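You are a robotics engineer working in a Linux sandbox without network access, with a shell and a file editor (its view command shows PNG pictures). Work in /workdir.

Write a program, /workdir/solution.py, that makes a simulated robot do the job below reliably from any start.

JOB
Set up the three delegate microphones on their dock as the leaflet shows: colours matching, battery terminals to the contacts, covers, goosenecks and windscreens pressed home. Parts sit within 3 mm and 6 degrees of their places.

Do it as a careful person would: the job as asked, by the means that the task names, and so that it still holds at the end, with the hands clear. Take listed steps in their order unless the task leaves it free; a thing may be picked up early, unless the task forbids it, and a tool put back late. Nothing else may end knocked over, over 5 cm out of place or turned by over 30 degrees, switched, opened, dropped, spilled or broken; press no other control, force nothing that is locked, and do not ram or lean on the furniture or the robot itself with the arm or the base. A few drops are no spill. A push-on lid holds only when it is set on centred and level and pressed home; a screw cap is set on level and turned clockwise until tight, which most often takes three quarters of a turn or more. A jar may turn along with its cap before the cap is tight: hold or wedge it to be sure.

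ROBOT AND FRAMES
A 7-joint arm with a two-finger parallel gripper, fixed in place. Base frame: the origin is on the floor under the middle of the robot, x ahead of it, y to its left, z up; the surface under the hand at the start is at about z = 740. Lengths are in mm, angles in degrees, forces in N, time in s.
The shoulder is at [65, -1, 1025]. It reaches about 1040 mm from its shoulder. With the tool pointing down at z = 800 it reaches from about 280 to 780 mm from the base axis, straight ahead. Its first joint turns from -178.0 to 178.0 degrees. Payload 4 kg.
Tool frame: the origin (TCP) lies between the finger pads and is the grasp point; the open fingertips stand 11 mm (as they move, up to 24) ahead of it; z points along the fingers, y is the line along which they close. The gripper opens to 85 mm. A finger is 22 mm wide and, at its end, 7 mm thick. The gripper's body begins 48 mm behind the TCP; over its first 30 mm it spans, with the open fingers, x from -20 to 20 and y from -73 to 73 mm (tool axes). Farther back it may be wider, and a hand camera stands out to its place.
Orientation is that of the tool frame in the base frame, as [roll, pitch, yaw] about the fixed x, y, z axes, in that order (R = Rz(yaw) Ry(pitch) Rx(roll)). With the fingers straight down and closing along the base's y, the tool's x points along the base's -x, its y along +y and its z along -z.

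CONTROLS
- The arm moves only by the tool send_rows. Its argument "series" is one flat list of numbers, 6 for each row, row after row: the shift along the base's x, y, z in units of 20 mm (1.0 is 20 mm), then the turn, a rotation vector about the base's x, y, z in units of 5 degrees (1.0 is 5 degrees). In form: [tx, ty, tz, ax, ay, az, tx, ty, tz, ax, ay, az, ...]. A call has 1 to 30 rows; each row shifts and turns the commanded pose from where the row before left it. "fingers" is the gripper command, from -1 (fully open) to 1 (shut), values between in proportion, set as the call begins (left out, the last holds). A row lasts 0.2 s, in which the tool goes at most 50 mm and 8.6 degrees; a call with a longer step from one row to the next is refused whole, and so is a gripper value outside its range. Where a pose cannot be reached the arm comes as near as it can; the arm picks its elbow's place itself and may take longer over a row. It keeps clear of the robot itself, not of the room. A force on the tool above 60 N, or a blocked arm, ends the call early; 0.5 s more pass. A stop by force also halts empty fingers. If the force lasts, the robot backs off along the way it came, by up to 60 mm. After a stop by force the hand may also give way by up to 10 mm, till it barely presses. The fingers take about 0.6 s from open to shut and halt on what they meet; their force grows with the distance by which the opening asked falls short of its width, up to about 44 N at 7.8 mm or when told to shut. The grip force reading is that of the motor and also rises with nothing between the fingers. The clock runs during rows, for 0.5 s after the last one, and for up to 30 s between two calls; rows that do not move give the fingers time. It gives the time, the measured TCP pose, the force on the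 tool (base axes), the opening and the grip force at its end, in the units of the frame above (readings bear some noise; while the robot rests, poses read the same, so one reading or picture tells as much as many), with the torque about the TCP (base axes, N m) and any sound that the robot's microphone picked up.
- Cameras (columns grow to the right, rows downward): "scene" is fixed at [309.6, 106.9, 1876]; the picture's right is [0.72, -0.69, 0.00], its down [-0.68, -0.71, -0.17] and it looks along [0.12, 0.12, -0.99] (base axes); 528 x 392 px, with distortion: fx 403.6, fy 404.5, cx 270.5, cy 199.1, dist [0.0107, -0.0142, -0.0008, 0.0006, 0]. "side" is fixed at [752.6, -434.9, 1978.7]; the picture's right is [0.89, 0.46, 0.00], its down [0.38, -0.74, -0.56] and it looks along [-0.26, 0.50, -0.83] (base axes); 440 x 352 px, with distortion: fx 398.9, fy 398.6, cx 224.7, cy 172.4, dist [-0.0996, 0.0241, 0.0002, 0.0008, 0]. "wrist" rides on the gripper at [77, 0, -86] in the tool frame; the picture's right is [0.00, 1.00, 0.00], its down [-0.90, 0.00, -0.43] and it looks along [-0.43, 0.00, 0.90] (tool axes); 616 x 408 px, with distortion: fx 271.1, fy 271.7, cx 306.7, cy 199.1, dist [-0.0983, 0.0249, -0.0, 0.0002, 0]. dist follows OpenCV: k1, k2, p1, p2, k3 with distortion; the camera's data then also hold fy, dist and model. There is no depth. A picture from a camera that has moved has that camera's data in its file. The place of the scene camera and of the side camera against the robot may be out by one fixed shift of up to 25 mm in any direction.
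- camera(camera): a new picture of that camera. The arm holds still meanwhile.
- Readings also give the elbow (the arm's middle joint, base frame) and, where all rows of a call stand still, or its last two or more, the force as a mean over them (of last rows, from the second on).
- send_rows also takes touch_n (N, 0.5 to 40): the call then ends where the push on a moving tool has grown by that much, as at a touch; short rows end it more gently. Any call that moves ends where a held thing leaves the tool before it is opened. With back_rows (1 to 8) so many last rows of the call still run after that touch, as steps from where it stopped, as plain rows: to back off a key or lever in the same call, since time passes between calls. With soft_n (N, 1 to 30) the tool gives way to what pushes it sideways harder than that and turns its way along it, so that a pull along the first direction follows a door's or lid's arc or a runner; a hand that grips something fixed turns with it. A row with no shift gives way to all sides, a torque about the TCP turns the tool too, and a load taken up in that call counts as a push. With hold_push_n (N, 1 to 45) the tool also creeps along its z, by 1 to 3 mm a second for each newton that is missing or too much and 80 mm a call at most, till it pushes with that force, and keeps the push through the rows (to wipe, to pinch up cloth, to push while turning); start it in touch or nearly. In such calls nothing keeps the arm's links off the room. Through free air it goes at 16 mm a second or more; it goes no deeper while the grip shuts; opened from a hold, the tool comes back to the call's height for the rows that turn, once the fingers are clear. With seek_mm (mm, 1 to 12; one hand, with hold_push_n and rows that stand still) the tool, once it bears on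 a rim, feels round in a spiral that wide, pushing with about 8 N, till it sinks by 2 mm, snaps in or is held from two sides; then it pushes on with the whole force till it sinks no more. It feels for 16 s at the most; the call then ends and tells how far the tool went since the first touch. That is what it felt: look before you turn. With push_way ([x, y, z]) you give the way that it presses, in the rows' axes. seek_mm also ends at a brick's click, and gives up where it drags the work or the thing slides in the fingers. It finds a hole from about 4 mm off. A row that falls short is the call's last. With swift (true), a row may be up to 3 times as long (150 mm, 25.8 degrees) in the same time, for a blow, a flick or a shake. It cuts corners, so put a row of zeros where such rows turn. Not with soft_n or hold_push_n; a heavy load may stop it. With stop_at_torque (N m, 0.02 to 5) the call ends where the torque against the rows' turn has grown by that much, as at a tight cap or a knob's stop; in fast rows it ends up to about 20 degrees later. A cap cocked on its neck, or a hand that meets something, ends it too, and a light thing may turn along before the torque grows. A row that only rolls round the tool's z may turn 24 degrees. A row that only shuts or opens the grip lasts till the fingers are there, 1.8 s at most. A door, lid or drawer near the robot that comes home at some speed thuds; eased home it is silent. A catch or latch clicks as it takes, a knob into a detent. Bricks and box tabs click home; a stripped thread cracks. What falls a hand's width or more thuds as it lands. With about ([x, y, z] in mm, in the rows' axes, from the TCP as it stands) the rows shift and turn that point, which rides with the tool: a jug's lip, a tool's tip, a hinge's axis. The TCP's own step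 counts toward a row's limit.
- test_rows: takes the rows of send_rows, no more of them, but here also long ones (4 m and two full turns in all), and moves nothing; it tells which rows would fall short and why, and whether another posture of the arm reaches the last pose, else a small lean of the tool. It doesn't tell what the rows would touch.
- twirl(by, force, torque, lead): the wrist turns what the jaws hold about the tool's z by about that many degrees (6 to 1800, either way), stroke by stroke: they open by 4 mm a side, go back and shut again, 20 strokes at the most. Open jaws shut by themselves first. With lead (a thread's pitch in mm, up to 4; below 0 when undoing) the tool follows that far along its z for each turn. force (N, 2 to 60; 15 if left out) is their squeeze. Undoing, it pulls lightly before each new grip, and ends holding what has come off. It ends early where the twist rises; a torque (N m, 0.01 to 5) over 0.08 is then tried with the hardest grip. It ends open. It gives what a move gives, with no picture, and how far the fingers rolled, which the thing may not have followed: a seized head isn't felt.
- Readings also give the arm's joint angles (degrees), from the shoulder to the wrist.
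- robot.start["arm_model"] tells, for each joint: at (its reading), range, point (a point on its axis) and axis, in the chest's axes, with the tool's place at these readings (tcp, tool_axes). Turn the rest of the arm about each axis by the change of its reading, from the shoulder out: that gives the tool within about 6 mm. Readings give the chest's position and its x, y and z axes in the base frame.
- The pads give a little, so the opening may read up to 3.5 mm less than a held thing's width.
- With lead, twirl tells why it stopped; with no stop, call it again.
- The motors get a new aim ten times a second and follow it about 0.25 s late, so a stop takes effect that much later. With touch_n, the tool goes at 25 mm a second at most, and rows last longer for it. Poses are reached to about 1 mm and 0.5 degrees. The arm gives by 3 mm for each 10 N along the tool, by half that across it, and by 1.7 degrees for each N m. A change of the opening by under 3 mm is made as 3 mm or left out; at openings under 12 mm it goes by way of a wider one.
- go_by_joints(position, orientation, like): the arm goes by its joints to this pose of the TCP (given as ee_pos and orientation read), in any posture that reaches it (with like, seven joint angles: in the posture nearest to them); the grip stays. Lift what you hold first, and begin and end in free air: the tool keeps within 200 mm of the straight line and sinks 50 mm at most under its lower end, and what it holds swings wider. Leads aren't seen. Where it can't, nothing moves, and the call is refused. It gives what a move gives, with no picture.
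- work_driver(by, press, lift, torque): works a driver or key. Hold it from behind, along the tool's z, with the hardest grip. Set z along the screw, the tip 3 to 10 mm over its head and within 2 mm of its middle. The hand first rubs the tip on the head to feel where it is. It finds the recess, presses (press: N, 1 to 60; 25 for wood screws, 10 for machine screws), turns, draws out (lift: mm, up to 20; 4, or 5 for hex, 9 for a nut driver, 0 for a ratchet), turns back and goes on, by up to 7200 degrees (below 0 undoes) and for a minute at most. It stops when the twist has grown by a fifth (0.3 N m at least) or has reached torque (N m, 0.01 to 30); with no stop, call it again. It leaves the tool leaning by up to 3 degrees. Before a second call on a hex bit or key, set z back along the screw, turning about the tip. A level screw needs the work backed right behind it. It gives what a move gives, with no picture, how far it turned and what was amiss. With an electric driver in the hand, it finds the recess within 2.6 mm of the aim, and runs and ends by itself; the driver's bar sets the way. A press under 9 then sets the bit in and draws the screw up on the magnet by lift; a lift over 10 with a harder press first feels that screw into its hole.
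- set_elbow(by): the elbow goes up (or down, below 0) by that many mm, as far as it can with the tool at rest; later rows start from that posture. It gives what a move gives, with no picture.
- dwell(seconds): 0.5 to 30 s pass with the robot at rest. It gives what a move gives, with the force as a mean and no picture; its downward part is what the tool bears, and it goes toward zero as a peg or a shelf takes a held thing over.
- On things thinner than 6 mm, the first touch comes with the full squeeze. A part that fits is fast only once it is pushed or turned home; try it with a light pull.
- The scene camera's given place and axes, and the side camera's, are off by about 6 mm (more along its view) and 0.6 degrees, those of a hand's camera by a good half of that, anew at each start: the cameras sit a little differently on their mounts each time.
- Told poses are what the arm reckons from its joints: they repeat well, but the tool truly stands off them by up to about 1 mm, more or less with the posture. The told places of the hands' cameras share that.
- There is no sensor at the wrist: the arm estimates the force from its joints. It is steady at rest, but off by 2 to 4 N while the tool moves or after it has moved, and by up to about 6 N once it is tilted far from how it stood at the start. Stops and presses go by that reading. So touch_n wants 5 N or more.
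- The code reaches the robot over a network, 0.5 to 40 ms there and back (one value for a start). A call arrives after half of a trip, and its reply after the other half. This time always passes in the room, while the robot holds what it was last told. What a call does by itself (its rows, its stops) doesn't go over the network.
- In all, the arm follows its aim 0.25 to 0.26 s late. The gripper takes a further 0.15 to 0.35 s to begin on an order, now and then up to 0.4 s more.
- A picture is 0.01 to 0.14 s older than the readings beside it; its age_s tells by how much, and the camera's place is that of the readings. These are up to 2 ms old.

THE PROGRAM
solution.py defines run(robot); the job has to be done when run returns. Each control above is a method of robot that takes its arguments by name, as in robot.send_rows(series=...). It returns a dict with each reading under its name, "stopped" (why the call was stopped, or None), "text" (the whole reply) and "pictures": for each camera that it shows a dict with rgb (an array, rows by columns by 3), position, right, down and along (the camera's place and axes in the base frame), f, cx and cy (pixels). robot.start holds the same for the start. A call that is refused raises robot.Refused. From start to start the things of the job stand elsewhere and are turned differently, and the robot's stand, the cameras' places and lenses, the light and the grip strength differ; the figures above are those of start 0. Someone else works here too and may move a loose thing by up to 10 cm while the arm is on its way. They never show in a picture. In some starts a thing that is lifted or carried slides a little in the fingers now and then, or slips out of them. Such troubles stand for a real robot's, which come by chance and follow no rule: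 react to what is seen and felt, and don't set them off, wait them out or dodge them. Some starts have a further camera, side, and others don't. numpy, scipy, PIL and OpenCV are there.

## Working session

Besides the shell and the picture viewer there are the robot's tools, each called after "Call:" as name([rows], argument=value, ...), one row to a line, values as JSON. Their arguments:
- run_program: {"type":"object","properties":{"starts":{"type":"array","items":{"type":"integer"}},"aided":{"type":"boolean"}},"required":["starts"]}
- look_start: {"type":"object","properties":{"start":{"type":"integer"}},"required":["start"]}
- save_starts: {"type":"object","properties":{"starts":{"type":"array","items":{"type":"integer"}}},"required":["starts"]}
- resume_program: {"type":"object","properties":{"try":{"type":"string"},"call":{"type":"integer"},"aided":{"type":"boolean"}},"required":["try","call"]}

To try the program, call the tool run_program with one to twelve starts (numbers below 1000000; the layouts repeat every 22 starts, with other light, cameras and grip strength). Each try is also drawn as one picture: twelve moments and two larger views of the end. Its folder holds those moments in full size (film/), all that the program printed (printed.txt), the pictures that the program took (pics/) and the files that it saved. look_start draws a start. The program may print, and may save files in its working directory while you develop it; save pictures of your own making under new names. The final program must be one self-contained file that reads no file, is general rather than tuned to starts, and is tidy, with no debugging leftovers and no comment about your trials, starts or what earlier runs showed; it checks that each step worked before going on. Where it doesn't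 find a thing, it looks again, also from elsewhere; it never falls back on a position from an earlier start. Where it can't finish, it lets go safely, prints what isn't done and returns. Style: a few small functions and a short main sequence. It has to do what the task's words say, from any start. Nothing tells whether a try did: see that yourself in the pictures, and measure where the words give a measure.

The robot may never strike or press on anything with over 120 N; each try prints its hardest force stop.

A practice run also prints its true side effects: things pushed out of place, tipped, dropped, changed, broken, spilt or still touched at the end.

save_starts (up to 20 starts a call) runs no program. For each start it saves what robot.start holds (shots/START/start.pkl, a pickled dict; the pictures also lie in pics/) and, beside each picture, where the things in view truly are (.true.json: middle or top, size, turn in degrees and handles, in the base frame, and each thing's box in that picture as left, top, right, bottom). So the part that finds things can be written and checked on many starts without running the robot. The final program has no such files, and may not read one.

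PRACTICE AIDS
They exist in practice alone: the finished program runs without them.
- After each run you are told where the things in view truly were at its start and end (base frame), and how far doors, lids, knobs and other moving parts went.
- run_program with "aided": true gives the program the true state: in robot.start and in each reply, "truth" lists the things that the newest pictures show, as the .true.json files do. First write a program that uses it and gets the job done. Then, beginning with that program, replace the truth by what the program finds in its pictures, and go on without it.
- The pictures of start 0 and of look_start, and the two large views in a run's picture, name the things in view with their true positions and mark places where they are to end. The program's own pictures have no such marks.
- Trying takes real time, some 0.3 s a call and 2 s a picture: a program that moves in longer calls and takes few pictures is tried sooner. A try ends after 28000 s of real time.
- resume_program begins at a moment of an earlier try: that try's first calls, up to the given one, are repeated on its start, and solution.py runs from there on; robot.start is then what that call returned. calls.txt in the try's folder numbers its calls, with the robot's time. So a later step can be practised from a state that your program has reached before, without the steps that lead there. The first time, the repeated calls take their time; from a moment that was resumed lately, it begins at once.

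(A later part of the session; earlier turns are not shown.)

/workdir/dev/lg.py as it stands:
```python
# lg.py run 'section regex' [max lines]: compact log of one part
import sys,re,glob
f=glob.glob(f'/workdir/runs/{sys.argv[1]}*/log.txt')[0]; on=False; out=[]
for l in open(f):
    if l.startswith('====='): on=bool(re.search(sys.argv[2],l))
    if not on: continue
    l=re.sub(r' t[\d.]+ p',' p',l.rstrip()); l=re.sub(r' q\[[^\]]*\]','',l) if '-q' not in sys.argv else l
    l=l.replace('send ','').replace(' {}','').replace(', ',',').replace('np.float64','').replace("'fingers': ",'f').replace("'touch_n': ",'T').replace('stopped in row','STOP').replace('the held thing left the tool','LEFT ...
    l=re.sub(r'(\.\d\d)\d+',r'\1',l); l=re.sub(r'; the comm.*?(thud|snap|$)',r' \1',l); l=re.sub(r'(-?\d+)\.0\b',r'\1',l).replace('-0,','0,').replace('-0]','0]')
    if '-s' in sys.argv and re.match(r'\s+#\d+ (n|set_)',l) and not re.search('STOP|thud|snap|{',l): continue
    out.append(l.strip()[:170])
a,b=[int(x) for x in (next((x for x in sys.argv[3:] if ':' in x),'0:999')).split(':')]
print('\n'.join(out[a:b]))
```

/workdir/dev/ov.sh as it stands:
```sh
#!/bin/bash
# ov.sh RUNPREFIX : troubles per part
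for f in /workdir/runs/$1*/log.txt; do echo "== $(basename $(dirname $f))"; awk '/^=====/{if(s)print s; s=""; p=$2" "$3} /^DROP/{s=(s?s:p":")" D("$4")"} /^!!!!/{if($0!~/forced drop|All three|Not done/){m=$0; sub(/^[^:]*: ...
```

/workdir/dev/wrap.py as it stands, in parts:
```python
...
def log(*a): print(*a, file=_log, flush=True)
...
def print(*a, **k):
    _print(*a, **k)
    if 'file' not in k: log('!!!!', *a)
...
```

Call:
run_program(starts=[54,55,56,57,58,59,60,61,62,63])

```text
start 54: the program ran to its end; ended at 926 s after 496 calls; force stops 0; side effects: none; picture: runs/017_start54/film.png
truly, at the start (base frame, mm): charging dock middle [543.0, -147.0, 751.0], turned 92.0 degrees; delegate unit middle [586.0, 83.0, 758.0], turned -103.0 degrees; block battery middle [368.0, -509.0, 749.0], turned -106.0 degrees; name plate middle [477.0, -505.0, 778.0], turned -93.0 degrees; delegate unit middle [720.0, 301.0, 758.0], turned -105.0 degrees; block battery middle [384.0, -434.0, 749.0], turned -55.0 degrees; name plate middle [485.0, -370.0, 778.0], turned -93.0 degrees; delegate unit middle [546.0, 243.0, 758.0], turned -118.0 degrees; block battery middle [382.0, -299.0, 749.0], turned 78.0 degrees; name plate middle [481.0, -437.0, 778.0], turned -93.0 degrees; battery cover middle [416.0, 198.0, 747.0], turned -153.0 degrees; gooseneck middle [543.0, -441.0, 837.0], turned -3.0 degrees; foam windscreen middle [633.0, -444.0, 753.0], turned 2.0 degrees; battery cover middle [314.0, 155.0, 747.0], turned -137.0 degrees; gooseneck middle [539.0, -509.0, 837.0], turned -3.0 degrees; foam windscreen middle [352.0, -204.0, 753.0], turned 13.0 degrees
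truly, at the end (base frame, mm): charging dock middle [543.0, -147.0, 751.0], turned 92.0 degrees; delegate unit middle [544.0, -242.0, 772.0], turned 93.0 degrees; block battery middle [537.0, -148.0, 776.0], turned 92.0 degrees; name plate middle [604.0, -239.0, 798.0], turned 92.0 degrees; delegate unit middle [538.0, -148.0, 772.0], turned 92.0 degrees; block battery middle [533.0, -53.0, 776.0], turned 93.0 degrees; name plate middle [600.0, -144.0, 798.0], turned 92.0 degrees; delegate unit middle [536.0, -53.0, 772.0], turned 93.0 degrees; block battery middle [542.0, -242.0, 776.0], turned 93.0 degrees; name plate middle [595.0, -51.0, 798.0], turned 93.0 degrees; battery cover middle [542.0, -242.0, 793.0], turned -87.0 degrees; gooseneck middle [492.0, -245.0, 857.0], turned 27.0 degrees; foam windscreen middle [492.0, -245.0, 934.0], turned -113.0 degrees; battery cover middle [536.0, -148.0, 793.0], turned -88.0 degrees; gooseneck middle [486.0, -150.0, 857.0], turned 20.0 degrees; foam windscreen middle [486.0, -150.0, 934.0], turned -166.0 degrees
cover (red): the fingers did not close on it
All three microphones are set up.

start 55: the program ran to its end; ended at 3227 s after 1643 calls; force stops 0; side effects: none; picture: runs/017_start55/film.png
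truly, at the start (base frame, mm): charging dock middle [446.0, -67.0, 751.0], turned -87.0 degrees; delegate unit middle [520.0, 133.0, 758.0], turned -95.0 degrees; block battery middle [588.0, -49.0, 749.0], turned -18.0 degrees; name plate middle [393.0, -414.0, 778.0], turned -114.0 degrees; delegate unit middle [522.0, 431.0, 758.0], turned -59.0 degrees; block battery middle [594.0, 25.0, 749.0], turned 78.0 degrees; name plate middle [448.0, -290.0, 778.0], turned -114.0 degrees; delegate unit middle [583.0, 274.0, 758.0], turned -71.0 degrees; block battery middle [296.0, -217.0, 749.0], turned -177.0 degrees; name plate middle [420.0, -352.0, 778.0], turned -114.0 degrees; battery cover middle [332.0, 273.0, 747.0], turned 179.0 degrees; gooseneck middle [478.0, -378.0, 837.0], turned -24.0 degrees; foam windscreen middle [280.0, -307.0, 753.0], turned -92.0 degrees; battery cover middle [321.0, 393.0, 747.0], turned 10.0 degrees; gooseneck middle [450.0, -440.0, 837.0], turned -24.0 degrees; foam windscreen middle [311.0, -56.0, 753.0], turned 53.0 degrees
truly, at the end (base frame, mm): charging dock middle [446.0, -67.0, 751.0], turned -87.0 degrees; delegate unit middle [447.0, 27.0, 772.0], turned -87.0 degrees; block battery middle [449.0, 26.0, 776.0], turned -87.0 degrees; name plate middle [387.0, 23.0, 798.0], turned -88.0 degrees; delegate unit middle [522.0, 431.0, 758.0], turned -59.0 degrees; block battery middle [594.0, 25.0, 749.0], turned 78.0 degrees; name plate middle [447.0, -290.0, 778.0], turned -114.0 degrees; delegate unit middle [456.0, -162.0, 772.0], turned -87.0 degrees; block battery middle [459.0, -162.0, 776.0], turned -87.0 degrees; name plate middle [398.0, -164.0, 798.0], turned -87.0 degrees; battery cover middle [332.0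, 273.0, 747.0], turned 179.0 degrees; gooseneck middle [499.0, 29.0, 857.0], turned 83.0 degrees; foam windscreen middle [280.0, -300.0, 753.0], turned 68.0 degrees; battery cover middle [321.0, 393.0, 747.0], turned 10.0 degrees; gooseneck middle [450.0, -440.0, 837.0], turned -24.0 degrees; foam windscreen middle [311.0, -56.0, 753.0], turned 53.0 degrees
unit (green): a place is out of reach
unit (green): a place is out of reach
unit (green): a place is out of reach
unit (green): a place is out of reach
unit (green): a place is out of reach
unit (green): a place is out of reach
unit (green): a place is out of reach
unit (green): a place is out of reach
unit (green): a place is out of reach
unit (green): a place is out of reach
unit (green): a place is out of reach
unit (green): a place is out of reach
unit (green): a place is out of reach
unit (green): a place is out of reach
GAVE UP unit (green) could not be found or fitted
unit (blue): a place is out of reach
unit (blue): a place is out of reach
unit (blue): a place is out of reach
unit (blue): a place is out of reach
cover (red): the fingers did not close on it
cover (red): a place is out of reach
cover (red): a place is out of reach
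cover (red): a place is out of reach
cover (red): a place is out of reach
cover (red): a place is out of reach
cover (red): a place is out of reach
cover (red): a place is out of reach
cover (red): a place is out of reach
cover (red): a place is out of reach
cover (red): a place is out of reach
cover (red): a place is out of reach
cover (red): a place is out of reach
cover (red): a place is out of reach
GAVE UP cover (red) could not be found or fitted
windscreen (red): a place is out of reach
windscreen (red): a place is out of reach
windscreen (red): a place is out of reach
windscreen (red): a place is out of reach
windscreen (red): a place is out of reach
windscreen (red): a place is out of reach
windscreen (red): a place is out of reach
windscreen (red): a place is out of reach
windscreen (red): a place is out of reach
windscreen (red): a place is out of reach
windscreen (red): a place is out of reach
windscreen (red): a place is out of reach
windscreen (red): a place is out of reach
windscreen (red): a place is out of reach
GAVE UP windscreen (red) could not be found or fitted
Not done: unit (green), battery (green), cover (red), cover (green), gooseneck (green), windscreen (red), windscreen (green), plate (green)

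start 56: the program ran to its end; ended at 1001 s after 507 calls; force stops 0; side effects: none; picture: runs/017_start56/film.png
truly, at the start (base frame, mm): charging dock middle [423.0, 239.0, 751.0], turned -94.0 degrees; delegate unit middle [580.0, 261.0, 758.0], turned 11.0 degrees; block battery middle [273.0, -121.0, 749.0], turned -100.0 degrees; name plate middle [439.0, -108.0, 778.0], turned -98.0 degrees; delegate unit middle [580.0, 596.0, 758.0], turned 158.0 degrees; block battery middle [269.0, 88.0, 749.0], turned 58.0 degrees; name plate middle [459.0, 26.0, 778.0], turned -98.0 degrees; delegate unit middle [416.0, 497.0, 758.0], turned 84.0 degrees; block battery middle [248.0, 362.0, 749.0], turned -146.0 degrees; name plate middle [449.0, -41.0, 778.0], turned -98.0 degrees; battery cover middle [252.0, 692.0, 747.0], turned -121.0 degrees; gooseneck middle [511.0, -50.0, 837.0], turned -8.0 degrees; foam windscreen middle [689.0, -187.0, 753.0], turned -77.0 degrees; battery cover middle [242.0, 444.0, 747.0], turned -33.0 degrees; gooseneck middle [502.0, -117.0, 837.0], turned -8.0 degrees; foam windscreen middle [330.0, -100.0, 753.0], turned 88.0 degrees
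truly, at the end (base frame, mm): charging dock middle [423.0, 239.0, 751.0], turned -94.0 degrees; delegate unit middle [435.0, 333.0, 772.0], turned -94.0 degrees; block battery middle [424.0, 144.0, 776.0], turned -93.0 degrees; name plate middle [376.0, 336.0, 798.0], turned -94.0 degrees; delegate unit middle [428.0, 238.0, 772.0], turned -93.0 degrees; block battery middle [438.0, 334.0, 776.0], turned -94.0 degrees; name plate middle [367.0, 241.0, 798.0], turned -93.0 degrees; delegate unit middle [421.0, 144.0, 772.0], turned -93.0 degrees; block battery middle [430.0, 237.0, 776.0], turned -93.0 degrees; name plate middle [361.0, 146.0, 798.0], turned -93.0 degrees; battery cover middle [437.0, 333.0, 793.0], turned 86.0 degrees; gooseneck middle [487.0, 329.0, 857.0], turned 97.0 degrees; foam windscreen middle [487.0, 329.0, 934.0], turned 151.0 degrees; battery cover middle [430.0, 238.0, 793.0], turned -93.0 degrees; gooseneck middle [480.0, 235.0, 857.0], turned 40.0 degrees; foam windscreen middle [480.0, 235.0, 934.0], turned 161.0 degrees
unit (red): it is not where it was
cover (red): it does not show in the fingers
cover (red): it does not show in the fingers
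All three microphones are set up.

start 57: the program ran to its end; ended at 1008 s after 592 calls; force stops 0; side effects: none; picture: runs/017_start57/film.png
truly, at the start (base frame, mm): charging dock middle [641.0, 277.0, 751.0], turned -44.0 degrees; delegate unit middle [454.0, 403.0, 758.0], turned -40.0 degrees; block battery middle [576.0, 53.0, 749.0], turned -35.0 degrees; name plate middle [837.0, -85.0, 778.0], turned -52.0 degrees; delegate unit middle [208.0, 411.0, 758.0], turned -27.0 degrees; block battery middle [444.0, 92.0, 749.0], turned -96.0 degrees; name plate middle [754.0, 22.0, 778.0], turned -52.0 degrees; delegate unit middle [472.0, 566.0, 758.0], turned -44.0 degrees; block battery middle [336.0, 266.0, 749.0], turned -123.0 degrees; name plate middle [796.0, -32.0, 778.0], turned -52.0 degrees; battery cover middle [134.0, 510.0, 747.0], turned 138.0 degrees; gooseneck middle [845.0, 7.0, 837.0], turned 38.0 degrees; foam windscreen middle [638.0, -93.0, 753.0], turned -161.0 degrees; battery cover middle [308.0, 372.0, 747.0], turned -136.0 degrees; gooseneck middle [887.0, -47.0, 837.0], turned 38.0 degrees; foam windscreen middle [661.0, 41.0, 753.0], turned 136.0 degrees
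truly, at the end (base frame, mm): charging dock middle [642.0, 277.0, 751.0], turned -44.0 degrees; delegate unit middle [576.0, 346.0, 772.0], turned -45.0 degrees; block battery middle [578.0, 347.0, 776.0], turned -45.0 degrees; name plate middle [534.0, 302.0, 798.0], turned -45.0 degrees; delegate unit middle [646.0, 280.0, 772.0], turned -44.0 degrees; block battery middle [647.0, 280.0, 776.0], turned -44.0 degrees; name plate middle [605.0, 238.0, 798.0], turned -44.0 degrees; delegate unit middle [713.0, 215.0, 772.0], turned -44.0 degrees; block battery middle [716.0, 217.0, 776.0], turned -44.0 degrees; name plate middle [671.0, 171.0, 798.0], turned -44.0 degrees; battery cover middle [578.0, 347.0, 793.0], turned 135.0 degrees; gooseneck middle [613.0, 383.0, 857.0], turned 66.0 degrees; foam windscreen middle [613.0, 383.0, 934.0], turned 157.0 degrees; battery cover middle [647.0, 281.0, 793.0], turned 136.0 degrees; gooseneck middle [682.0, 317.0, 857.0], turned 85.0 degrees; foam windscreen middle [682.0, 317.0, 934.0], turned -87.0 degrees
battery (red): the fingers did not close on it
plate (red): it is not home
All three microphones are set up.

start 58: the program ran to its end; ended at 891 s after 461 calls; force stops 0; side effects: none; picture: runs/017_start58/film.png
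truly, at the start (base frame, mm): charging dock middle [442.0, 329.0, 751.0], turned -47.0 degrees; delegate unit middle [233.0, 450.0, 758.0], turned 141.0 degrees; block battery middle [560.0, 124.0, 749.0], turned 128.0 degrees; name plate middle [732.0, 94.0, 778.0], turned -48.0 degrees; delegate unit middle [246.0, 789.0, 758.0], turned 15.0 degrees; block battery middle [262.0, 278.0, 749.0], turned 104.0 degrees; name plate middle [641.0, 195.0, 778.0], turned -48.0 degrees; delegate unit middle [317.0, 638.0, 758.0], turned -50.0 degrees; block battery middle [289.0, 197.0, 749.0], turned 55.0 degrees; name plate middle [686.0, 145.0, 778.0], turned -48.0 degrees; battery cover middle [1.0, 482.0, 747.0], turned -118.0 degrees; gooseneck middle [733.0, 187.0, 837.0], turned 42.0 degrees; foam windscreen middle [430.0, 58.0, 753.0], turned -109.0 degrees; battery cover middle [121.0, 554.0, 747.0], turned -171.0 degrees; gooseneck middle [779.0, 137.0, 837.0], turned 42.0 degrees; foam windscreen middle [410.0, 163.0, 753.0], turned -135.0 degrees
truly, at the end (base frame, mm): charging dock middle [442.0, 329.0, 751.0], turned -47.0 degrees; delegate unit middle [382.0, 402.0, 772.0], turned -47.0 degrees; block battery middle [384.0, 403.0, 776.0], turned -47.0 degrees; name plate middle [337.0, 362.0, 798.0], turned -48.0 degrees; delegate unit middle [446.0, 332.0, 772.0], turned -47.0 degrees; block battery middle [447.0, 334.0, 776.0], turned -47.0 degrees; name plate middle [401.0, 292.0, 798.0], turned -47.0 degrees; delegate unit middle [510.0, 263.0, 772.0], turned -47.0 degrees; block battery middle [512.0, 265.0, 776.0], turned -47.0 degrees; name plate middle [466.0, 221.0, 798.0], turned -47.0 degrees; battery cover middle [383.0, 404.0, 793.0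], turned 133.0 degrees; gooseneck middle [420.0, 437.0, 857.0], turned 83.0 degrees; foam windscreen middle [420.0, 437.0, 934.0], turned 158.0 degrees; battery cover middle [447.0, 333.0, 793.0], turned 133.0 degrees; gooseneck middle [484.0, 367.0, 857.0], turned 52.0 degrees; foam windscreen middle [484.0, 367.0, 934.0], turned -122.0 degrees
unit (green): it is not where it was
All three microphones are set up.

start 59: the program ran to its end; ended at 957 s after 497 calls; force stops 0; side effects: none; picture: runs/017_start59/film.png
truly, at the start (base frame, mm): charging dock middle [488.0, 315.0, 751.0], turned -42.0 degrees; delegate unit middle [309.0, 633.0, 758.0], turned 155.0 degrees; block battery middle [335.0, 210.0, 749.0], turned 94.0 degrees; name plate middle [774.0, 57.0, 778.0], turned -42.0 degrees; delegate unit middle [69.0, 676.0, 758.0], turned -121.0 degrees; block battery middle [434.0, 169.0, 749.0], turned -179.0 degrees; name plate middle [672.0, 148.0, 778.0], turned -42.0 degrees; delegate unit middle [164.0, 520.0, 758.0], turned -163.0 degrees; block battery middle [245.0, 295.0, 749.0], turned 106.0 degrees; name plate middle [723.0, 103.0, 778.0], turned -42.0 degrees; battery cover middle [257.0, 405.0, 747.0], turned 23.0 degrees; gooseneck middle [765.0, 150.0, 837.0], turned 48.0 degrees; foam windscreen middle [398.0, 97.0, 753.0], turned -125.0 degrees; battery cover middle [113.0, 392.0, 747.0], turned 0.0 degrees; gooseneck middle [816.0, 104.0, 837.0], turned 48.0 degrees; foam windscreen middle [672.0, -70.0, 753.0], turned 61.0 degrees
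truly, at the end (base frame, mm): charging dock middle [488.0, 315.0, 751.0], turned -42.0 degrees; delegate unit middle [421.0, 383.0, 772.0], turned -42.0 degrees; block battery middle [494.0, 321.0, 776.0], turned -41.0 degrees; name plate middle [380.0, 337.0, 798.0], turned -42.0 degrees; delegate unit middle [492.0, 319.0, 772.0], turned -42.0 degrees; block battery middle [422.0, 384.0, 776.0], turned -44.0 degrees; name plate middle [452.0, 275.0, 798.0], turned -42.0 degrees; delegate unit middle [562.0, 255.0, 772.0], turned -42.0 degrees; block battery middle [563.0, 257.0, 776.0], turned -41.0 degrees; name plate middle [523.0, 212.0, 798.0], turned -42.0 degrees; battery cover middle [423.0, 385.0, 793.0], turned -42.0 degrees; gooseneck middle [456.0, 422.0, 857.0], turned 86.0 degrees; foam windscreen middle [456.0, 422.0, 934.0], turned 156.0 degrees; battery cover middle [494.0, 320.0, 793.0], turned -42.0 degrees; gooseneck middle [527.0, 358.0, 857.0], turned 88.0 degrees; foam windscreen middle [527.0, 358.0, 934.0], turned -86.0 degrees
unit (red): it slipped in the fingers
unit (red): it slipped in the fingers
gooseneck (blue): it slipped in the fingers
All three microphones are set up.

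start 60: the program ran to its end; ended at 906 s after 507 calls; force stops 0; side effects: none; picture: runs/017_start60/film.png
truly, at the start (base frame, mm): charging dock middle [485.0, 394.0, 751.0], turned -57.0 degrees; delegate unit middle [287.0, 509.0, 758.0], turned -32.0 degrees; block battery middle [419.0, 250.0, 749.0], turned 33.0 degrees; name plate middle [693.0, 90.0, 778.0], turned -43.0 degrees; delegate unit middle [118.0, 714.0, 758.0], turned -77.0 degrees; block battery middle [488.0, 151.0, 749.0], turned 42.0 degrees; name plate middle [594.0, 182.0, 778.0], turned -43.0 degrees; delegate unit middle [283.0, 692.0, 758.0], turned -24.0 degrees; block battery middle [448.0, 91.0, 749.0], turned 10.0 degrees; name plate middle [644.0, 136.0, 778.0], turned -43.0 degrees; battery cover middle [28.0, 591.0, 747.0], turned -89.0 degrees; gooseneck middle [687.0, 182.0, 837.0], turned 47.0 degrees; foam windscreen middle [559.0, -13.0, 753.0], turned 165.0 degrees; battery cover middle [164.0, 570.0, 747.0], turned -16.0 degrees; gooseneck middle [736.0, 136.0, 837.0], turned 47.0 degrees; foam windscreen middle [673.0, 2.0, 753.0], turned 134.0 degrees
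truly, at the end (base frame, mm): charging dock middle [485.0, 394.0, 751.0], turned -57.0 degrees; delegate unit middle [437.0, 476.0, 772.0], turned -56.0 degrees; block battery middle [492.0, 398.0, 776.0], turned -55.0 degrees; name plate middle [385.0, 443.0, 798.0], turned -56.0 degrees; delegate unit middle [491.0, 397.0, 772.0], turned -56.0 degrees; block battery middle [438.0, 477.0, 776.0], turned -55.0 degrees; name plate middle [439.0, 364.0, 798.0], turned -56.0 degrees; delegate unit middle [542.0, 318.0, 772.0], turned -56.0 degrees; block battery middle [543.0, 320.0, 776.0], turned -56.0 degrees; name plate middle [493.0, 285.0, 798.0], turned -56.0 degrees; battery cover middle [438.0, 478.0, 793.0], turned 124.0 degrees; gooseneck middle [480.0, 505.0, 857.0], turned 119.0 degrees; foam windscreen middle [480.0, 505.0, 934.0], turned 150.0 degrees; battery cover middle [492.0, 398.0, 793.0], turned -56.0 degrees; gooseneck middle [534.0, 426.0, 857.0], turned 64.0 degrees; foam windscreen middle [534.0, 426.0, 934.0], turned -168.0 degrees
gooseneck (blue): it slipped in the fingers
All three microphones are set up.

start 61: the program ran to its end; ended at 814 s after 450 calls; force stops 0; side effects: none; picture: runs/017_start61/film.png
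truly, at the start (base frame, mm): charging dock middle [441.0, 386.0, 751.0], turned 123.0 degrees; delegate unit middle [284.0, 247.0, 758.0], turned -26.0 degrees; block battery middle [395.0, 165.0, 749.0], turned -67.0 degrees; name plate middle [700.0, 9.0, 778.0], turned -62.0 degrees; delegate unit middle [108.0, 590.0, 758.0], turned 44.0 degrees; block battery middle [413.0, 58.0, 749.0], turned 101.0 degrees; name plate middle [635.0, 128.0, 778.0], turned -62.0 degrees; delegate unit middle [319.0, 586.0, 758.0], turned -27.0 degrees; block battery middle [488.0, 76.0, 749.0], turned -120.0 degrees; name plate middle [668.0, 69.0, 778.0], turned -62.0 degrees; battery cover middle [59.0, 494.0, 747.0], turned 114.0 degrees; gooseneck middle [723.0, 99.0, 837.0], turned 28.0 degrees; foam windscreen middle [787.0, 211.0, 753.0], turned -56.0 degrees; battery cover middle [134.0, 414.0, 747.0], turned -45.0 degrees; gooseneck middle [755.0, 39.0, 837.0], turned 28.0 degrees; foam windscreen middle [435.0, 129.0, 753.0], turned -131.0 degrees
truly, at the end (base frame, mm): charging dock middle [441.0, 386.0, 751.0], turned 123.0 degrees; delegate unit middle [490.0, 304.0, 772.0], turned 122.0 degrees; block battery middle [487.0, 303.0, 776.0], turned 122.0 degrees; name plate middle [539.0, 336.0, 798.0], turned 122.0 degrees; delegate unit middle [437.0, 384.0, 772.0], turned 123.0 degrees; block battery middle [436.0, 383.0, 776.0], turned 123.0 degrees; name plate middle [487.0, 418.0, 798.0], turned 123.0 degrees; delegate unit middle [387.0, 463.0, 772.0], turned 123.0 degrees; block battery middle [385.0, 463.0, 776.0], turned 123.0 degrees; name plate middle [438.0, 497.0, 798.0], turned 123.0 degrees; battery cover middle [488.0, 303.0, 793.0],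 turned 122.0 degrees; gooseneck middle [446.0, 276.0, 857.0], turned 49.0 degrees; foam windscreen middle [446.0, 276.0, 934.0], turned -40.0 degrees; battery cover middle [435.0, 383.0, 793.0], turned -58.0 degrees; gooseneck middle [393.0, 356.0, 857.0], turned 72.0 degrees; foam windscreen middle [393.0, 356.0, 934.0], turned -166.0 degrees
All three microphones are set up.

start 62: the program ran to its end; ended at 821 s after 441 calls; force stops 0; side effects: none; picture: runs/017_start62/film.png
truly, at the start (base frame, mm): charging dock middle [561.0, 65.0, 751.0], turned 0.0 degrees; delegate unit middle [588.0, 288.0, 758.0], turned -93.0 degrees; block battery middle [348.0, 131.0, 749.0], turned 88.0 degrees; name plate middle [505.0, -294.0, 778.0], turned -92.0 degrees; delegate unit middle [543.0, 591.0, 758.0], turned 142.0 degrees; block battery middle [381.0, -123.0, 749.0], turned -180.0 degrees; name plate middle [511.0, -158.0, 778.0], turned -92.0 degrees; delegate unit middle [537.0, 405.0, 758.0], turned 107.0 degrees; block battery middle [343.0, 340.0, 749.0], turned 48.0 degrees; name plate middle [508.0, -226.0, 778.0], turned -92.0 degrees; battery cover middle [427.0, 535.0, 747.0], turned 168.0 degrees; gooseneck middle [571.0, -228.0, 837.0], turned -2.0 degrees; foam windscreen middle [746.0, -281.0, 753.0], turned -171.0 degrees; battery cover middle [578.0, 205.0, 747.0], turned -171.0 degrees; gooseneck middle [568.0, -296.0, 837.0], turned -2.0 degrees; foam windscreen middle [364.0, -334.0, 753.0], turned -120.0 degrees
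truly, at the end (base frame, mm): charging dock middle [561.0, 65.0, 751.0], turned 0.0 degrees; delegate unit middle [466.0, 71.0, 772.0], turned 0.0 degrees; block battery middle [561.0, 72.0, 776.0], turned 0.0 degrees; name plate middle [466.0, 10.0, 798.0], turned 1.0 degrees; delegate unit middle [562.0, 70.0, 772.0], turned 0.0 degrees; block battery middle [657.0, 70.0, 776.0], turned 1.0 degrees; name plate middle [560.0, 11.0, 798.0], turned 0.0 degrees; delegate unit middle [657.0, 69.0, 772.0], turned 0.0 degrees; block battery middle [466.0, 72.0, 776.0], turned 0.0 degrees; name plate middle [657.0, 9.0, 798.0], turned 0.0 degrees; battery cover middle [466.0, 73.0, 793.0], turned -180.0 degrees; gooseneck middle [465.0, 123.0, 857.0], turned 47.0 degrees; foam windscreen middle [465.0, 123.0, 934.0], turned 139.0 degrees; battery cover middle [562.0, 72.0, 793.0], turned 180.0 degrees; gooseneck middle [562.0, 122.0, 857.0], turned 89.0 degrees; foam windscreen middle [562.0, 122.0, 934.0], turned -96.0 degrees
All three microphones are set up.

start 63: the program ran to its end; ended at 804 s after 446 calls; force stops 0; side effects: none; picture: runs/017_start63/film.png
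truly, at the start (base frame, mm): charging dock middle [463.0, 330.0, 751.0], turned -50.0 degrees; delegate unit middle [311.0, 460.0, 758.0], turned -45.0 degrees; block battery middle [727.0, -48.0, 749.0], turned -63.0 degrees; name plate middle [673.0, 33.0, 778.0], turned -40.0 degrees; delegate unit middle [30.0, 528.0, 758.0], turned 24.0 degrees; block battery middle [419.0, 102.0, 749.0], turned 29.0 degrees; name plate middle [569.0, 121.0, 778.0], turned -40.0 degrees; delegate unit middle [202.0, 568.0, 758.0], turned -122.0 degrees; block battery middle [352.0, 236.0, 749.0], turned 140.0 degrees; name plate middle [621.0, 77.0, 778.0], turned -40.0 degrees; battery cover middle [130.0, 727.0, 747.0], turned 113.0 degrees; gooseneck middle [662.0, 125.0, 837.0], turned 50.0 degrees; foam windscreen middle [781.0, 169.0, 753.0], turned 95.0 degrees; battery cover middle [66.0, 646.0, 747.0], turned 108.0 degrees; gooseneck middle [713.0, 81.0, 837.0], turned 50.0 degrees; foam windscreen middle [708.0, 297.0, 753.0], turned 49.0 degrees
truly, at the end (base frame, mm): charging dock middle [463.0, 330.0, 751.0], turned -50.0 degrees; delegate unit middle [406.0, 406.0, 772.0], turned -50.0 degrees; block battery middle [529.0, 262.0, 776.0], turned -50.0 degrees; name plate middle [359.0, 367.0, 798.0], turned -50.0 degrees; delegate unit middle [467.0, 333.0, 772.0], turned -50.0 degrees; block battery middle [469.0, 334.0, 776.0], turned -50.0 degrees; name plate middle [419.0, 294.0, 798.0], turned -50.0 degrees; delegate unit middle [529.0, 261.0, 772.0], turned -50.0 degrees; block battery middle [409.0, 407.0, 776.0], turned -50.0 degrees; name plate middle [483.0, 222.0, 798.0], turned -50.0 degrees; battery cover middle [408.0, 407.0, 793.0],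 turned 130.0 degrees; gooseneck middle [446.0, 440.0, 857.0], turned 76.0 degrees; foam windscreen middle [446.0, 440.0, 934.0], turned 166.0 degrees; battery cover middle [469.0, 335.0, 793.0], turned 130.0 degrees; gooseneck middle [507.0, 367.0, 857.0], turned 62.0 degrees; foam windscreen middle [507.0, 367.0, 934.0], turned -115.0 degrees
All three microphones are set up.
```

```bash
cd /workdir; dev/ov.sh 017; python dev/lg.py 017_start55 'unit .green' -q 0:32 | cut -c1-220; grep -m8 -n 'reach' runs/017_start55/calls.txt | head
```

```text
== 017_start54
cover (red): [the fingers did not ]
== 017_start55
unit (green): [a place is out of re]+++++++++++++ [!!!! GAVE UP unit (g]
unit (blue): [a place is out of re]+++
cover (red): [the fingers did not ] [a place is out of re]++++++++++++ [!!!! GAVE UP cover (]
windscreen (red): [a place is out of re]+++++++++++++ [!!!! GAVE UP windscr]
== 017_start56
unit (red): [it is not where it w]
cover (red): [it does not show in ]+
== 017_start57
battery (red): [the fingers did not ]
plate (red): [it is not home]
== 017_start58
unit (green): S [it is not where it w] S
== 017_start59
unit (red): [it slipped in the fi]+
gooseneck (blue): [it slipped in the fi]
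== 017_start60
gooseneck (blue): [it slipped in the fi]
windscreen (blue): S
== 017_start61
== 017_start62
== 017_start63
===== unit (green) call 55 cpu 99
PLAN unit (green) cost 0.1 dock axis 0 (0,2,18) open 78 tool [523.5,432,773.3,180,0,30.5] -> [451.8,-67.6,788.3,179.9,0,2.5]
#56 n1 d[0,0,0] {f-0.83} p[446.8,28,852.4][-179.9,0,2.4] F[-1.4,0.8,-1.5] w78.4/0 q[151,-32,138,115,30,44,-29]
#57 n20 d[76.7,404,-14.1] p[528,277.4,842.9][179.5,2.3,21.7] F[-0.3,0.2,0] w78.4/0.1 q[175,-74,94,81,72,91,-54]
#58 set_ n0 d[0,0,0] {'by': 200} p[527.7,277.3,842.5][179.5,2.3,21.7] F[-1.1,0.4,-0.2] w78.4/0.1 q[175,-73,95,81,71,90,-53]
#59 n9 d[-4.2,154.7,-4.2] p[528.5,277.7,842.6][179.5,2.4,21.7] F[-1.2,0.8,0.1] w78.4/0.1 q[176,-73,95,80,71,90,-53]
#60 set_ n0 d[0,0,0] {'by': 200} p[528.4,277.7,842.6][179.5,2.3,21.7] F[-0.9,0.7,0.2] w78.4/0 q[176,-73,95,80,71,90,-53]
#61 n9 d[-4.9,154.3,-4.3] p[528.7,278.8,842.7][179.9,2,21.7] F[-1.5,0.6,-0.5] w78.4/0.1 q[175,-73,95,81,71,90,-53]
#62 set_ n0 d[0,0,0] {'by': 200} p[528.7,278.8,842.5][179.9,2,21.7] F[-1.5,0.7,-0.7] w78.4/0.1 q[175,-73,95,81,71,90,-53]
!!!! unit (green): a place is out of reach
#63 n1 d[0,0,0] {f-1} p[528.7,278.8,842.5][179.9,2,21.7] F[-1.5,0.8,-0.5] w85.1/0.1 q[175,-73,95,81,71,90,-53]
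#64 n5 d[0.8,0.4,65] p[528.5,278.2,881][179.9,2,21.3] F[-1.4,1.2,-1.3] w85.1/0.1 q[175,-70,93,78,68,93,-52]
#65 n1 d[0,0,0] {f-1} p[528.6,278.2,880.8][179.9,2,21.2] F[-1.3,1.3,-1.2] w85.1/0.1 q[175,-70,93,78,68,93,-52]
RELOCATE unit (green) [521.7,430.9,740.1,0,0,-59.5]
#66 n18 d[21.2,86.7,114.6] p[530.1,278.5,882.1][-179.9,1.9,20.1] F[-0.3,0.5,-0.6] w85.1/0.2 q[175,-68,96,78,66,90,-52]
#67 set_ n0 d[0,0,0] {'by': 200} p[530,278.6,882.2][-179.9,1.9,20.1] F[-0.1,0.5,-0.7] w85.1/0.2 q[175,-68,96,78,66,90,-52]
#68 n18 d[19.8,86.3,113.2] p[531.4,278.3,885.2][-179.9,1.9,18.1] F[-0.7,0.9,-0.8] w85.1/0.1 q[175,-68,96,78,65,90,-54]
#69 set_ n0 d[0,0,0] {'by': 200} p[531.3,278.3,885.1][-179.9,1.9,18.1] F[-0.8,0.9,-0.7] w85.1/0 q[175,-68,96,78,65,90,-54]
#70 n18 d[18.5,86.6,110.3] p[532.4,279,887.2][179.8,1.4,16.6] F[-1.3,0,-1.7] w85.1/0.1 q[176,-67,96,78,65,90,-55]
#71 set_ n0 d[0,0,0] {'by': 200} p[532.2,279,886.9][179.9,1.5,16.6] F[-1.3,0,-1.8] w85.1/0.1 q[176,-67,96,78,65,90,-55]
#72 LOOK v14
#73 n14 d[-17.5,145.4,119.5] p[531.4,283.7,892.6][-179.5,0.5,17.6] F[-1.6,0.3,0.2] w85.1/0 q[175,-69,92,78,68,93,-56]
#74 set_ n0 d[0,0,0] {'by': 200} p[531.6,284.9,892.9][-179.5,0.5,17.6] F[-1.5,0.7,-0.1] w85.1/0 q[176,-67,95,78,66,90,-55]
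#75 n12 d[-16.9,139.5,113.5] p[531.8,285.7,895][-179.4,-0.2,18.1] F[-0.9,0.5,-1.7] w85.1/0 q[175,-67,95,79,66,90,-55]
#76 set_ n0 d[0,0,0] {'by': 200} p[531.7,285.7,894.7][-179.3,-0.2,18.1] F[-1,0.6,-1.6] w85.1/0 q[175,-67,95,79,66,90,-55]
#77 n11 d[-17,138.7,111.7] p[532.2,287.7,897][-179.4,-0.2,18.1] F[-1.3,-0.3,-0.5] w85.1/0.1 q[176,-67,95,78,66,90,-55]
#78 set_ n0 d[0,0,0] {'by': 200} p[532.1,287.6,896.8][-179.3,-0.2,18.1] F[-1.2,-0.3,-0.4] w85.1/0 q[176,-67,95,78,66,90,-55]
#79 LOOK v15
#80 n30 d[-58.2,143.8,81.2] p[532.9,288.6,897.5][-179,-0.4,19] F[-1.2,-0.9,-0.5] w85.1/0 q[175,-67,94,78,66,90,-54]
#81 n8 d[-16.1,32.1,17.4] p[533.1,288.4,898.8][-179,-0.4,19.5] F[-1.9,-1,-0.7] w85.1/0 q[175,-67,94,78,66,90,-53]
#82 set_ n0 d[0,0,0] {'by': 200} p[533.1,288.4,898.8][-179.1,-0.4,19.5] F[-1.9,-0.9,-0.7] w85.1/0.1 q[175,-67,94,78,66,90,-53]
#83 n30 d[-59,143.2,79.6] p[533.6,289.5,899.2][-178.7,-0.7,20.3] F[-1.2,-0.6,-0.9] w85.1/0 q[175,-67,94,78,66,90,-53]
```

```bash
cd /workdir; python dev/lg.py 017_start55 'cover .red' -q | grep -B9 -m2 'out of reach' | cut -c1-220; python dev/lg.py 017_start55 'windscreen .red' -q 0:24| cut -c1-220
```

```text
PLAN cover (red) cost 2.7 unit (red) axis 0 (0,0,9) open 28 tool [331.1,272.4,769.9,180,0,-91] -> [447.7,27.3,817.1,179.9,0,2.5]
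#699 n1 d[0,0,0] {f0.34} p[291,291.6,945.7][179,0.1,152.9] F[-1,-0.2,-1.2] w28.5/0 q[175,-40,94,111,43,70,57]
#700 n30 d[32.6,-16,-91.2] p[310.6,282.4,895.8][-179.4,-0.8,41.5] F[-2.1,0.2,-2.6] w28.5/0.2 q[175,-55,89,115,58,76,-66]
#701 n8 d[7.5,-3.2,-19.6] p[318.7,277.5,876][-179.2,-0.8,-1.6] F[-2,0.9,-0.2] w28.5/0.1 q[175,-56,91,116,61,74,-109]
#702 set_ n0 d[0,0,0] {'by': 200} p[318.7,277.6,876.1][-179.2,-0.8,-1.6] F[-2,0.9,-0.3] w28.5/0 q[175,-56,91,116,61,74,-109]
#703 n17 d[12.4,-5.2,-41.2] p[318.7,277.6,876][-179.2,-0.8,-1.6] F[-2,1,-0.3] w28.5/0 q[175,-56,91,116,61,74,-109]
#704 set_ n0 d[0,0,0] {'by': 200} p[318.8,277.6,876.1][-179.3,-0.8,-1.6] F[-2,1.5,-0.4] w28.5/0.1 q[175,-53,95,116,58,70,-106]
#705 n17 d[12.3,-5.2,-41.2] p[326.9,275.4,855.8][-179.2,0.1,-46.9] F[-1.8,0.2,-2.1] w28.5/0.1 q[175,-61,91,117,65,76,-156]
#706 set_ n0 d[0,0,0] {'by': 200} p[326.9,275.6,855.9][-179.2,0.1,-46.7] F[-1.8,-0.3,-2.2] w28.5/0.1 q[175,-59,93,117,64,74,-154]
!!!! cover (red): a place is out of reach
--
#721 n1 d[0,0,0] {f0.34} p[288.2,291,946][179.5,-0.2,155] F[-0.8,0.1,-1.6] w28.5/0.1 q[175,-42,93,111,44,72,57]
#722 n30 d[33.9,-15.1,-88.8] p[288.2,291,946][179.5,-0.2,155] F[-0.9,0.2,-1.7] w28.5/0 q[175,-42,93,111,44,72,57]
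#723 n9 d[9,-3.6,-22.2] p[298.6,288.3,927][179.4,-0.6,112.2] F[-0.4,0.7,-0.9] w28.5/0.1 q[175,-44,93,112,48,71,13]
#724 set_ n0 d[0,0,0] {'by': 200} p[298.5,288.4,927.3][179.3,-0.6,112.3] F[-0.2,1.4,-1.5] w28.5/0 q[175,-44,94,112,47,70,14]
#725 n30 d[31.4,-15.5,-89.1] p[308.9,280.7,896.8][-179.7,-0.7,45.8] F[-2.4,0.4,-1.7] w28.5/0.2 q[175,-52,92,115,55,73,-59]
#726 n3 d[1.2,-0.5,-3.2] p[310.5,280.7,894.3][-179.7,-0.8,38.7] F[-0.7,0.9,-0.8] w28.5/0 q[175,-50,94,115,55,71,-64]
#727 set_ n0 d[0,0,0] {'by': 200} p[310.5,280.8,894.2][-179.7,-0.8,38.7] F[-0.6,0.9,-0.8] w28.5/0 q[175,-50,94,115,55,71,-64]
#728 n23 d[20.6,-8.4,-59.1] p[328.5,272.2,844.9][179.7,0.5,-70.6] F[-1.5,0.3,-2.1] w28.5/0 q[175,-57,98,117,62,69,-175]
#729 set_ n0 d[0,0,0] {'by': 200} p[328.4,272.3,844.9][179.7,0.6,-70.6] F[-1.5,0.3,-2.2] w28.5/0 q[175,-57,98,117,62,69,-175]
!!!! cover (red): a place is out of reach
===== windscreen (red) call 1064 cpu 612
PLAN windscreen (red) cost 4.6 gooseneck (red) axis 1 (0,0,18.5) open 46 tool [278.1,-306.6,766.7,180,0,157] -> [492.2,42.6,935.5,9.1,89.8,-58.3]
#1065 n1 d[0,0,0] {f-0.08} p[507.1,-160.3,1004.3][-179.8,0.5,-7.4] F[-1.9,1.9,-1.6] w46.4/0.1 q[135,-28,145,83,16,75,1]
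#1066 n30 d[-131.3,-113.7,-105.1] p[375.9,-273.7,897.9][-179.8,0.5,-126.5] F[-2,1,-1.9] w46.4/0 q[115,-27,151,106,15,51,-97]
#1067 n20 d[-97.8,-32.6,-67.5] p[278,-306,829.8][179.9,0.4,157.2] F[-0.5,1.3,-1.6] w46.4/0 q[108,-29,161,118,15,35,-160]
#1068 set_ n0 d[0,0,0] {'by': 200} p[278,-306,829.8][-180,0.4,157.2] F[-0.6,1.4,-1.5] w46.4/0.1 q[108,-29,161,118,15,35,-160]
#1069 LOOK v124
RECOG windscreen (red) True 0.44 moved [2.3,-0.1,0.2,0,0,-0.1]
#1070 n1 d[2.3,-0.7,2.1] p[280.5,-307.1,831.3][-179.9,-0.1,156.7] F[-1.4,1.6,-0.8] w46.4/0 q[108,-29,161,117,15,36,-161]
#1071 n13 d[-0.2,0.4,-64.4] {T10} p[280.2,-307.1,766][180,-0.1,157.2] F[-0.3,0.6,-2.7] w46.4/0.1 q[112,-37,166,120,20,25,-164]
#1072 n1 d[0,0,0] {f0.43} p[280.1,-307,766.1][180,-0.2,157.2] F[-0.4,0.6,-2.3] w24/0.9 q[112,-37,166,120,20,25,-164]
#1073 n2 d[0,0,25] p[280.7,-307.1,791.7][180,-0.1,157.2] F[-0.9,1.3,-2.1] w24/0.6 q[110,-34,164,119,18,29,-163]
#1074 n30 d[-58.3,114.2,225] p[222.4,-192.7,1016.2][162.8,-19.3,-126.8] F[0.1,0.8,-1.6] w24/0.3 q[109,-10,136,110,22,84,-109]
#1075 n30 d[77.8,20.2,0] p[299.8,-171.6,1016.1][117.5,25.1,-12.5] F[0.3,3.3,-0.7] w24/1.1 q[152,-37,125,120,54,110,-54]
#1076 n17 d[192.4,214.5,-37.1] p[390.3,-110.2,1016.6][111.6,56.9,16.8] F[1.8,2.1,-0.9] w24/1.2 q[175,-47,134,118,66,118,-24]
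#1077 set_ n0 d[0,0,0] {'by': 200} p[390.1,-110.4,1016.6][111.6,56.8,16.8] F[1.8,2.1,-0.8] w24/0.4 q[175,-46,134,118,66,118,-24]
#1078 n17 d[102.5,152.2,-37] p[372.5,-117.3,1011.8][111.2,61.7,20.6] F[2,3.3,-0.3] w24/1.4 q[176,-48,132,125,66,118,-26]
#1079 set_ n0 d[0,0,0] {'by': 200} p[372.6,-117.4,1011.7][111.3,61.7,20.5] F[2,3.2,-0.3] w24/0.6 q[176,-48,132,125,66,118,-26]
#1080 n14 d[120,159.2,-32.1] p[374.4,-117.8,1011][111.9,62.1,21.6] F[1,3.4,-1.2] w24/0.6 q[175,-48,132,125,66,118,-25]
#1081 set_ n0 d[0,0,0] {'by': 200} p[374.4,-117.7,1011][111.9,62.1,21.7] F[0.8,3.3,-1.2] w24/1.3 q[175,-48,132,125,66,118,-25]
!!!! windscreen (red): a place is out of reach
#1082 LOOK v125
GRIP windscreen (red) True score 1.19 sup 1.19 moved [0.7,1.1,-0.2,0.3,0,0.1]
#1083 n2 d[0,0,20] p[374.4,-117.4,1031.3][112,62.1,21.7] F[-0.1,3.5,-0.5] w24/0.5 q[175,-44,132,124,66,118,-21]
```

```bash
cd /workdir; grep -E '^ +#[0-9]+ (send|set_)' runs/017_start55/log.txt | head -42 | sed -E 's/ t[0-9.]+ p/ p/; s/F\[.* q/q/; s/, /,/g' | cut -c1-150; python - <<'E'
import re,glob,numpy as np
for f in sorted(glob.glob('/workdir/runs/01[3-7]*/log.txt')):
    Q=np.array([eval(m) for m in re.findall(r' q(\[[^\]]*\])',open(f).read())])
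    print(f.split('/')[-2][4:],'q1',Q[:,0].min(),Q[:,0].max(),'q2min',Q[:,1].min(),'|q3|',abs(Q[:,2]).max(),'n>60',(abs(Q[:,2])>60).sum(),end=' | ')
E
```

```text
  #1 send n1 d[0.0,0.0,0.0] {'fingers': -1.0} p[458.9,-27.9,1052.6][-180.0,0.0,179.9] q[123,-45,80,92,44,95,138]  
  #2 send n6 d[0.0,0.0,77.4] {} p[458.9,-27.3,1130.1][-180.0,0.0,-180.0] q[125,-40,78,79,41,106,143]  
  #3 send n25 d[-135.1,-349.5,-0.1] {} p[323.8,-376.8,1130.0][-179.9,-15.0,34.7] q[76,-36,104,68,20,96,71]  
  #4 set_ n0 d[0.0,0.0,0.0] {'by': 200} p[324.1,-376.7,1130.4][-179.9,-15.1,34.8] q[102,-22,163,67,-9,94,97]  
  #6 send n14 d[145.8,167.9,-0.4] {} p[469.1,-208.9,1130.2][180.0,-14.7,63.0] q[116,-24,140,68,1,93,89]  
  #7 set_ n0 d[0.0,0.0,0.0] {'by': 200} p[469.5,-208.8,1130.1][-180.0,-14.7,63.3] q[125,-22,156,67,-6,94,95]  
  #9 send n14 d[50.4,216.8,-0.1] {} p[520.4,7.6,1130.5][-179.8,-15.2,90.8] q[143,-25,138,67,1,93,88]  
  #10 set_ n0 d[0.0,0.0,0.0] {'by': 200} p[519.8,8.1,1130.0][-179.9,-15.2,90.8] q[152,-22,154,67,-6,94,94]  
  #12 send n14 d[-57.5,214.9,0.0] {} p[462.6,222.5,1130.2][179.8,-15.1,119.2] q[166,-27,127,68,6,93,84]  
  #13 set_ n0 d[0.0,0.0,0.0] {'by': 200} p[462.8,222.5,1130.2][179.8,-15.1,119.1] q[169,-26,133,68,3,93,86]  
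  #15 send n14 d[-152.3,163.3,-0.2] {} p[380.6,330.6,1130.6][179.7,-15.1,136.1] q[175,-40,95,68,27,98,66]  
  #16 set_ n0 d[0.0,0.0,0.0] {'by': 200} p[380.7,330.4,1130.6][179.7,-15.1,136.1] q[175,-40,95,68,27,97,66]  
  #17 send n8 d[-70.2,55.4,-0.6] {} p[379.5,332.1,1131.2][179.7,-15.1,136.1] q[176,-40,95,68,27,98,66]  
  #18 set_ n0 d[0.0,0.0,0.0] {'by': 200} p[379.5,332.1,1131.0][179.7,-15.1,136.1] q[176,-40,95,68,27,98,66]  
  #19 send n8 d[-69.0,53.7,-1.0] {} p[378.3,333.5,1131.8][179.2,-15.3,136.2] q[175,-40,94,68,27,97,66]  
  #20 set_ n0 d[0.0,0.0,0.0] {'by': 200} p[378.4,333.3,1131.7][179.2,-15.3,136.2] q[175,-40,94,68,27,97,66]  
  #22 send n17 d[-278.3,124.9,-1.7] {} p[377.8,334.6,1131.7][179.3,-15.3,136.2] q[175,-42,91,68,30,98,64]  
  #23 set_ n0 d[0.0,0.0,0.0] {'by': 200} p[377.7,334.7,1131.7][179.2,-15.4,136.2] q[175,-40,94,68,27,97,65]  
  #24 send n17 d[-277.6,123.5,-1.7] {} p[377.3,334.6,1131.9][179.2,-15.3,136.7] q[176,-42,91,68,30,98,64]  
  #25 set_ n0 d[0.0,0.0,0.0] {'by': 200} p[376.6,335.1,1132.4][179.2,-15.3,136.7] q[176,-40,94,68,27,97,66]  
  #26 send n17 d[-276.5,123.1,-2.4] {} p[376.1,335.2,1132.2][179.2,-15.3,136.7] q[176,-41,91,68,29,98,64]  
  #27 set_ n0 d[0.0,0.0,0.0] {'by': 200} p[376.5,335.9,1132.1][179.2,-15.4,136.7] q[176,-40,94,68,28,97,65]  
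  #29 send n18 d[59.4,-361.8,-153.4] {} p[435.0,-25.8,978.4][179.9,0.1,99.7] q[119,-37,94,106,38,75,64]  
  #30 set_ n0 d[0.0,0.0,0.0] {'by': 200} p[435.3,-25.7,978.4][179.8,0.1,99.7] q[140,-16,139,106,12,63,94]  
  #32 send n19 d[-7.8,-40.2,5.1] {} p[427.4,-66.3,982.7][-179.8,-19.9,-10.2] q[130,1,145,124,-4,37,8]  
  #33 set_ n0 d[0.0,0.0,0.0] {'by': 200} p[427.3,-66.2,982.6][-179.8,-19.9,-10.1] q[130,0,145,124,-4,37,8]  
  #35 send n19 d[-5.8,-40.0,-3.9] {} p[421.4,-106.0,978.4][179.9,-0.2,-120.1] q[136,-15,150,105,8,63,-109]  
  #36 set_ n0 d[0.0,0.0,0.0] {'by': 200} p[421.4,-106.0,978.4][179.9,-0.2,-120.0] q[136,-15,150,105,8,63,-109]  
  #38 send n1 d[0.0,0.0,0.0] {'fingers': -0.8352941176470587} p[421.4,-106.0,978.4][179.9,-0.2,-120.0] q[136,-15,150,105,8,63,-109]  
  #39 send n28 d[99.6,239.0,-139.5] {} p[521.4,132.6,838.6][179.7,0.3,-5.8] q[163,-47,128,97,43,58,-56]  
  #40 set_ n0 d[0.0,0.0,0.0] {'by': 200} p[521.2,132.7,839.4][179.8,0.2,-5.8] q[175,-40,152,97,23,50,-39]  
  #42 send n1 d[-0.5,-0.2,-0.2] {} p[521.1,132.4,839.4][179.7,-0.3,-5.3] q[174,-40,150,98,26,50,-41]  
  #43 send n14 d[-0.4,0.1,-65.2] {'touch_n': 10} p[520.8,132.7,772.8][-179.7,0.2,-5.8] q[167,-51,138,100,45,47,-57]  
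  #44 send n1 d[0.0,0.0,0.0] {'fingers': 1.0} p[520.4,132.6,773.6][-179.8,0.2,-5.7] q[167,-51,138,100,45,47,-57]  
  #45 send n2 d[0.0,0.0,25.0] {} p[520.9,132.4,797.8][-179.7,0.3,-5.7] q[166,-49,135,100,43,50,-56]  
  #46 send n12 d[-73.2,-104.2,18.1] {} p[447.1,28.1,816.0][-179.9,0.3,2.4] q[147,-40,130,117,45,44,-42]  
  #47 set_ n0 d[0.0,0.0,0.0] {'by': 200} p[447.5,28.1,816.3][-179.9,0.2,2.4] q[170,-31,165,116,14,34,-11]  
  #49 send n2 d[-0.1,-0.8,-13.8] {} p[447.2,27.3,802.1][179.9,-0.1,2.4] q[169,-33,164,117,17,32,-15]  
  #51 send n3 d[-0.2,0.3,-2.5] {} p[446.9,27.8,799.7][179.9,-0.2,2.4] q[166,-34,160,117,21,32,-18]  
  #52 send n11 d[0.0,0.0,-15.6] {'touch_n': 8} p[447.0,26.9,787.5][-179.9,0.1,2.4] q[156,-39,146,118,39,35,-35] stopped in row 11: the force on the to
  #53 send n1 d[0.0,0.0,0.0] {'fingers': -0.6211764705882354} p[447.2,26.9,787.7][-179.9,0.1,2.4] q[156,-39,146,118,39,35,-35]  
  #54 send n5 d[0.0,-0.0,65.0] {} p[446.7,27.9,852.5][180.0,-0.1,2.4] q[151,-32,138,115,30,44,-29]  
start22 q1 -48 103 q2min 15 |q3| 43 n>60 0 | start23 q1 -45 76 q2min 14 |q3| 49 n>60 0 | start25 q1 -75 82 q2min 3 |q3| 47 n>60 0 | start26 q1 -77 62 q2min 12 |q3| 59 n>60 0 | start27 q1 -47 101 q2min 15 |q3| 50 n>60 0 | start28 q1 -82 83 q2min 17 |q3| 66 n>60 2 | start29 q1 -79 76 q2min 11 |q3| 68 n>60 2 | start30 q1 -45 80 q2min 20 |q3| 58 n>60 0 | start31 q1 -44 109 q2min 21 |q3| 58 n>60 0 | start32 q1 -80 74 q2min 14 |q3| 46 n>60 0 | start33 q1 -62 79 q2min 2 |q3| 55 n>60 0 | start34 q1 -45 86 q2min 6 |q3| 49 n>60 0 | start25 q1 -71 82 q2min -8 |q3| 72 n>60 2 | start29 q1 -88 76 q2min 19 |q3| 55 n>60 0 | start32 q1 -79 75 q2min 15 |q3| 64 n>60 1 | start35 q1 -47 90 q2min 20 |q3| 57 n>60 0 | start36 q1 -45 103 q2min 10 |q3| 70 n>60 1 | start37 q1 -48 101 q2min 12 |q3| 58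 n>60 0 | start38 q1 -51 93 q2min 15 |q3| 42 n>60 0 | start39 q1 -67 107 q2min 10 |q3| 86 n>60 3 | start40 q1 -51 93 q2min 14 |q3| 49 n>60 0 | start41 q1 -83 102 q2min -16 |q3| 59 n>60 0 | start42 q1 -58 80 q2min 4 |q3| 78 n>60 4 | start43 q1 -52 89 q2min 15 |q3| 62 n>60 1 | start44 q1 -49 93 q2min -2 |q3| 53 n>60 0 | start45 q1 -46 106 q2min 17 |q3| 58 n>60 0 | start46 q1 -47 88 q2min -12 |q3| 76 n>60 4 | start47 q1 -70 82 q2min -9 |q3| 50 n>60 0 | start48 q1 -68 66 q2min -5 |q3| 58 n>60 0 | start49 q1 -53 109 q2min 4 |q3| 63 n>60 2 | start50 q1 -51 108 q2min -10 |q3| 121 n>60 652 | start51 q1 -108 78 q2min -7 |q3| 60 n>60 0 | start52 q1 -51 100 q2min -7 |q3| 69 n>60 5 | start53 q1 -88 112 q2min 10 |q3| 91 n>60 174 | start54 q1 -72 56 q2min 6 |q3| 55 n>60 0 | start55 q1 53 176 q2min -82 |q3| 175 n>60 1442 | start56 q1 -56 82 q2min 7 |q3| 57 n>60 0 | start57 q1 -49 74 q2min 14 |q3| 45 n>60 0 | start58 q1 -48 107 q2min 15 |q3| 54 n>60 0 | start59 q1 -52 102 q2min 18 |q3| 57 n>60 0 | start60 q1 -44 92 q2min 17 |q3| 50 n>60 0 | start61 q1 -44 106 q2min 19 |q3| 52 n>60 0 | start62 q1 -49 71 q2min 16 |q3| 52 n>60 0 | start63 q1 -46 90 q2min 18 |q3| 48 n>60 0 | 
```

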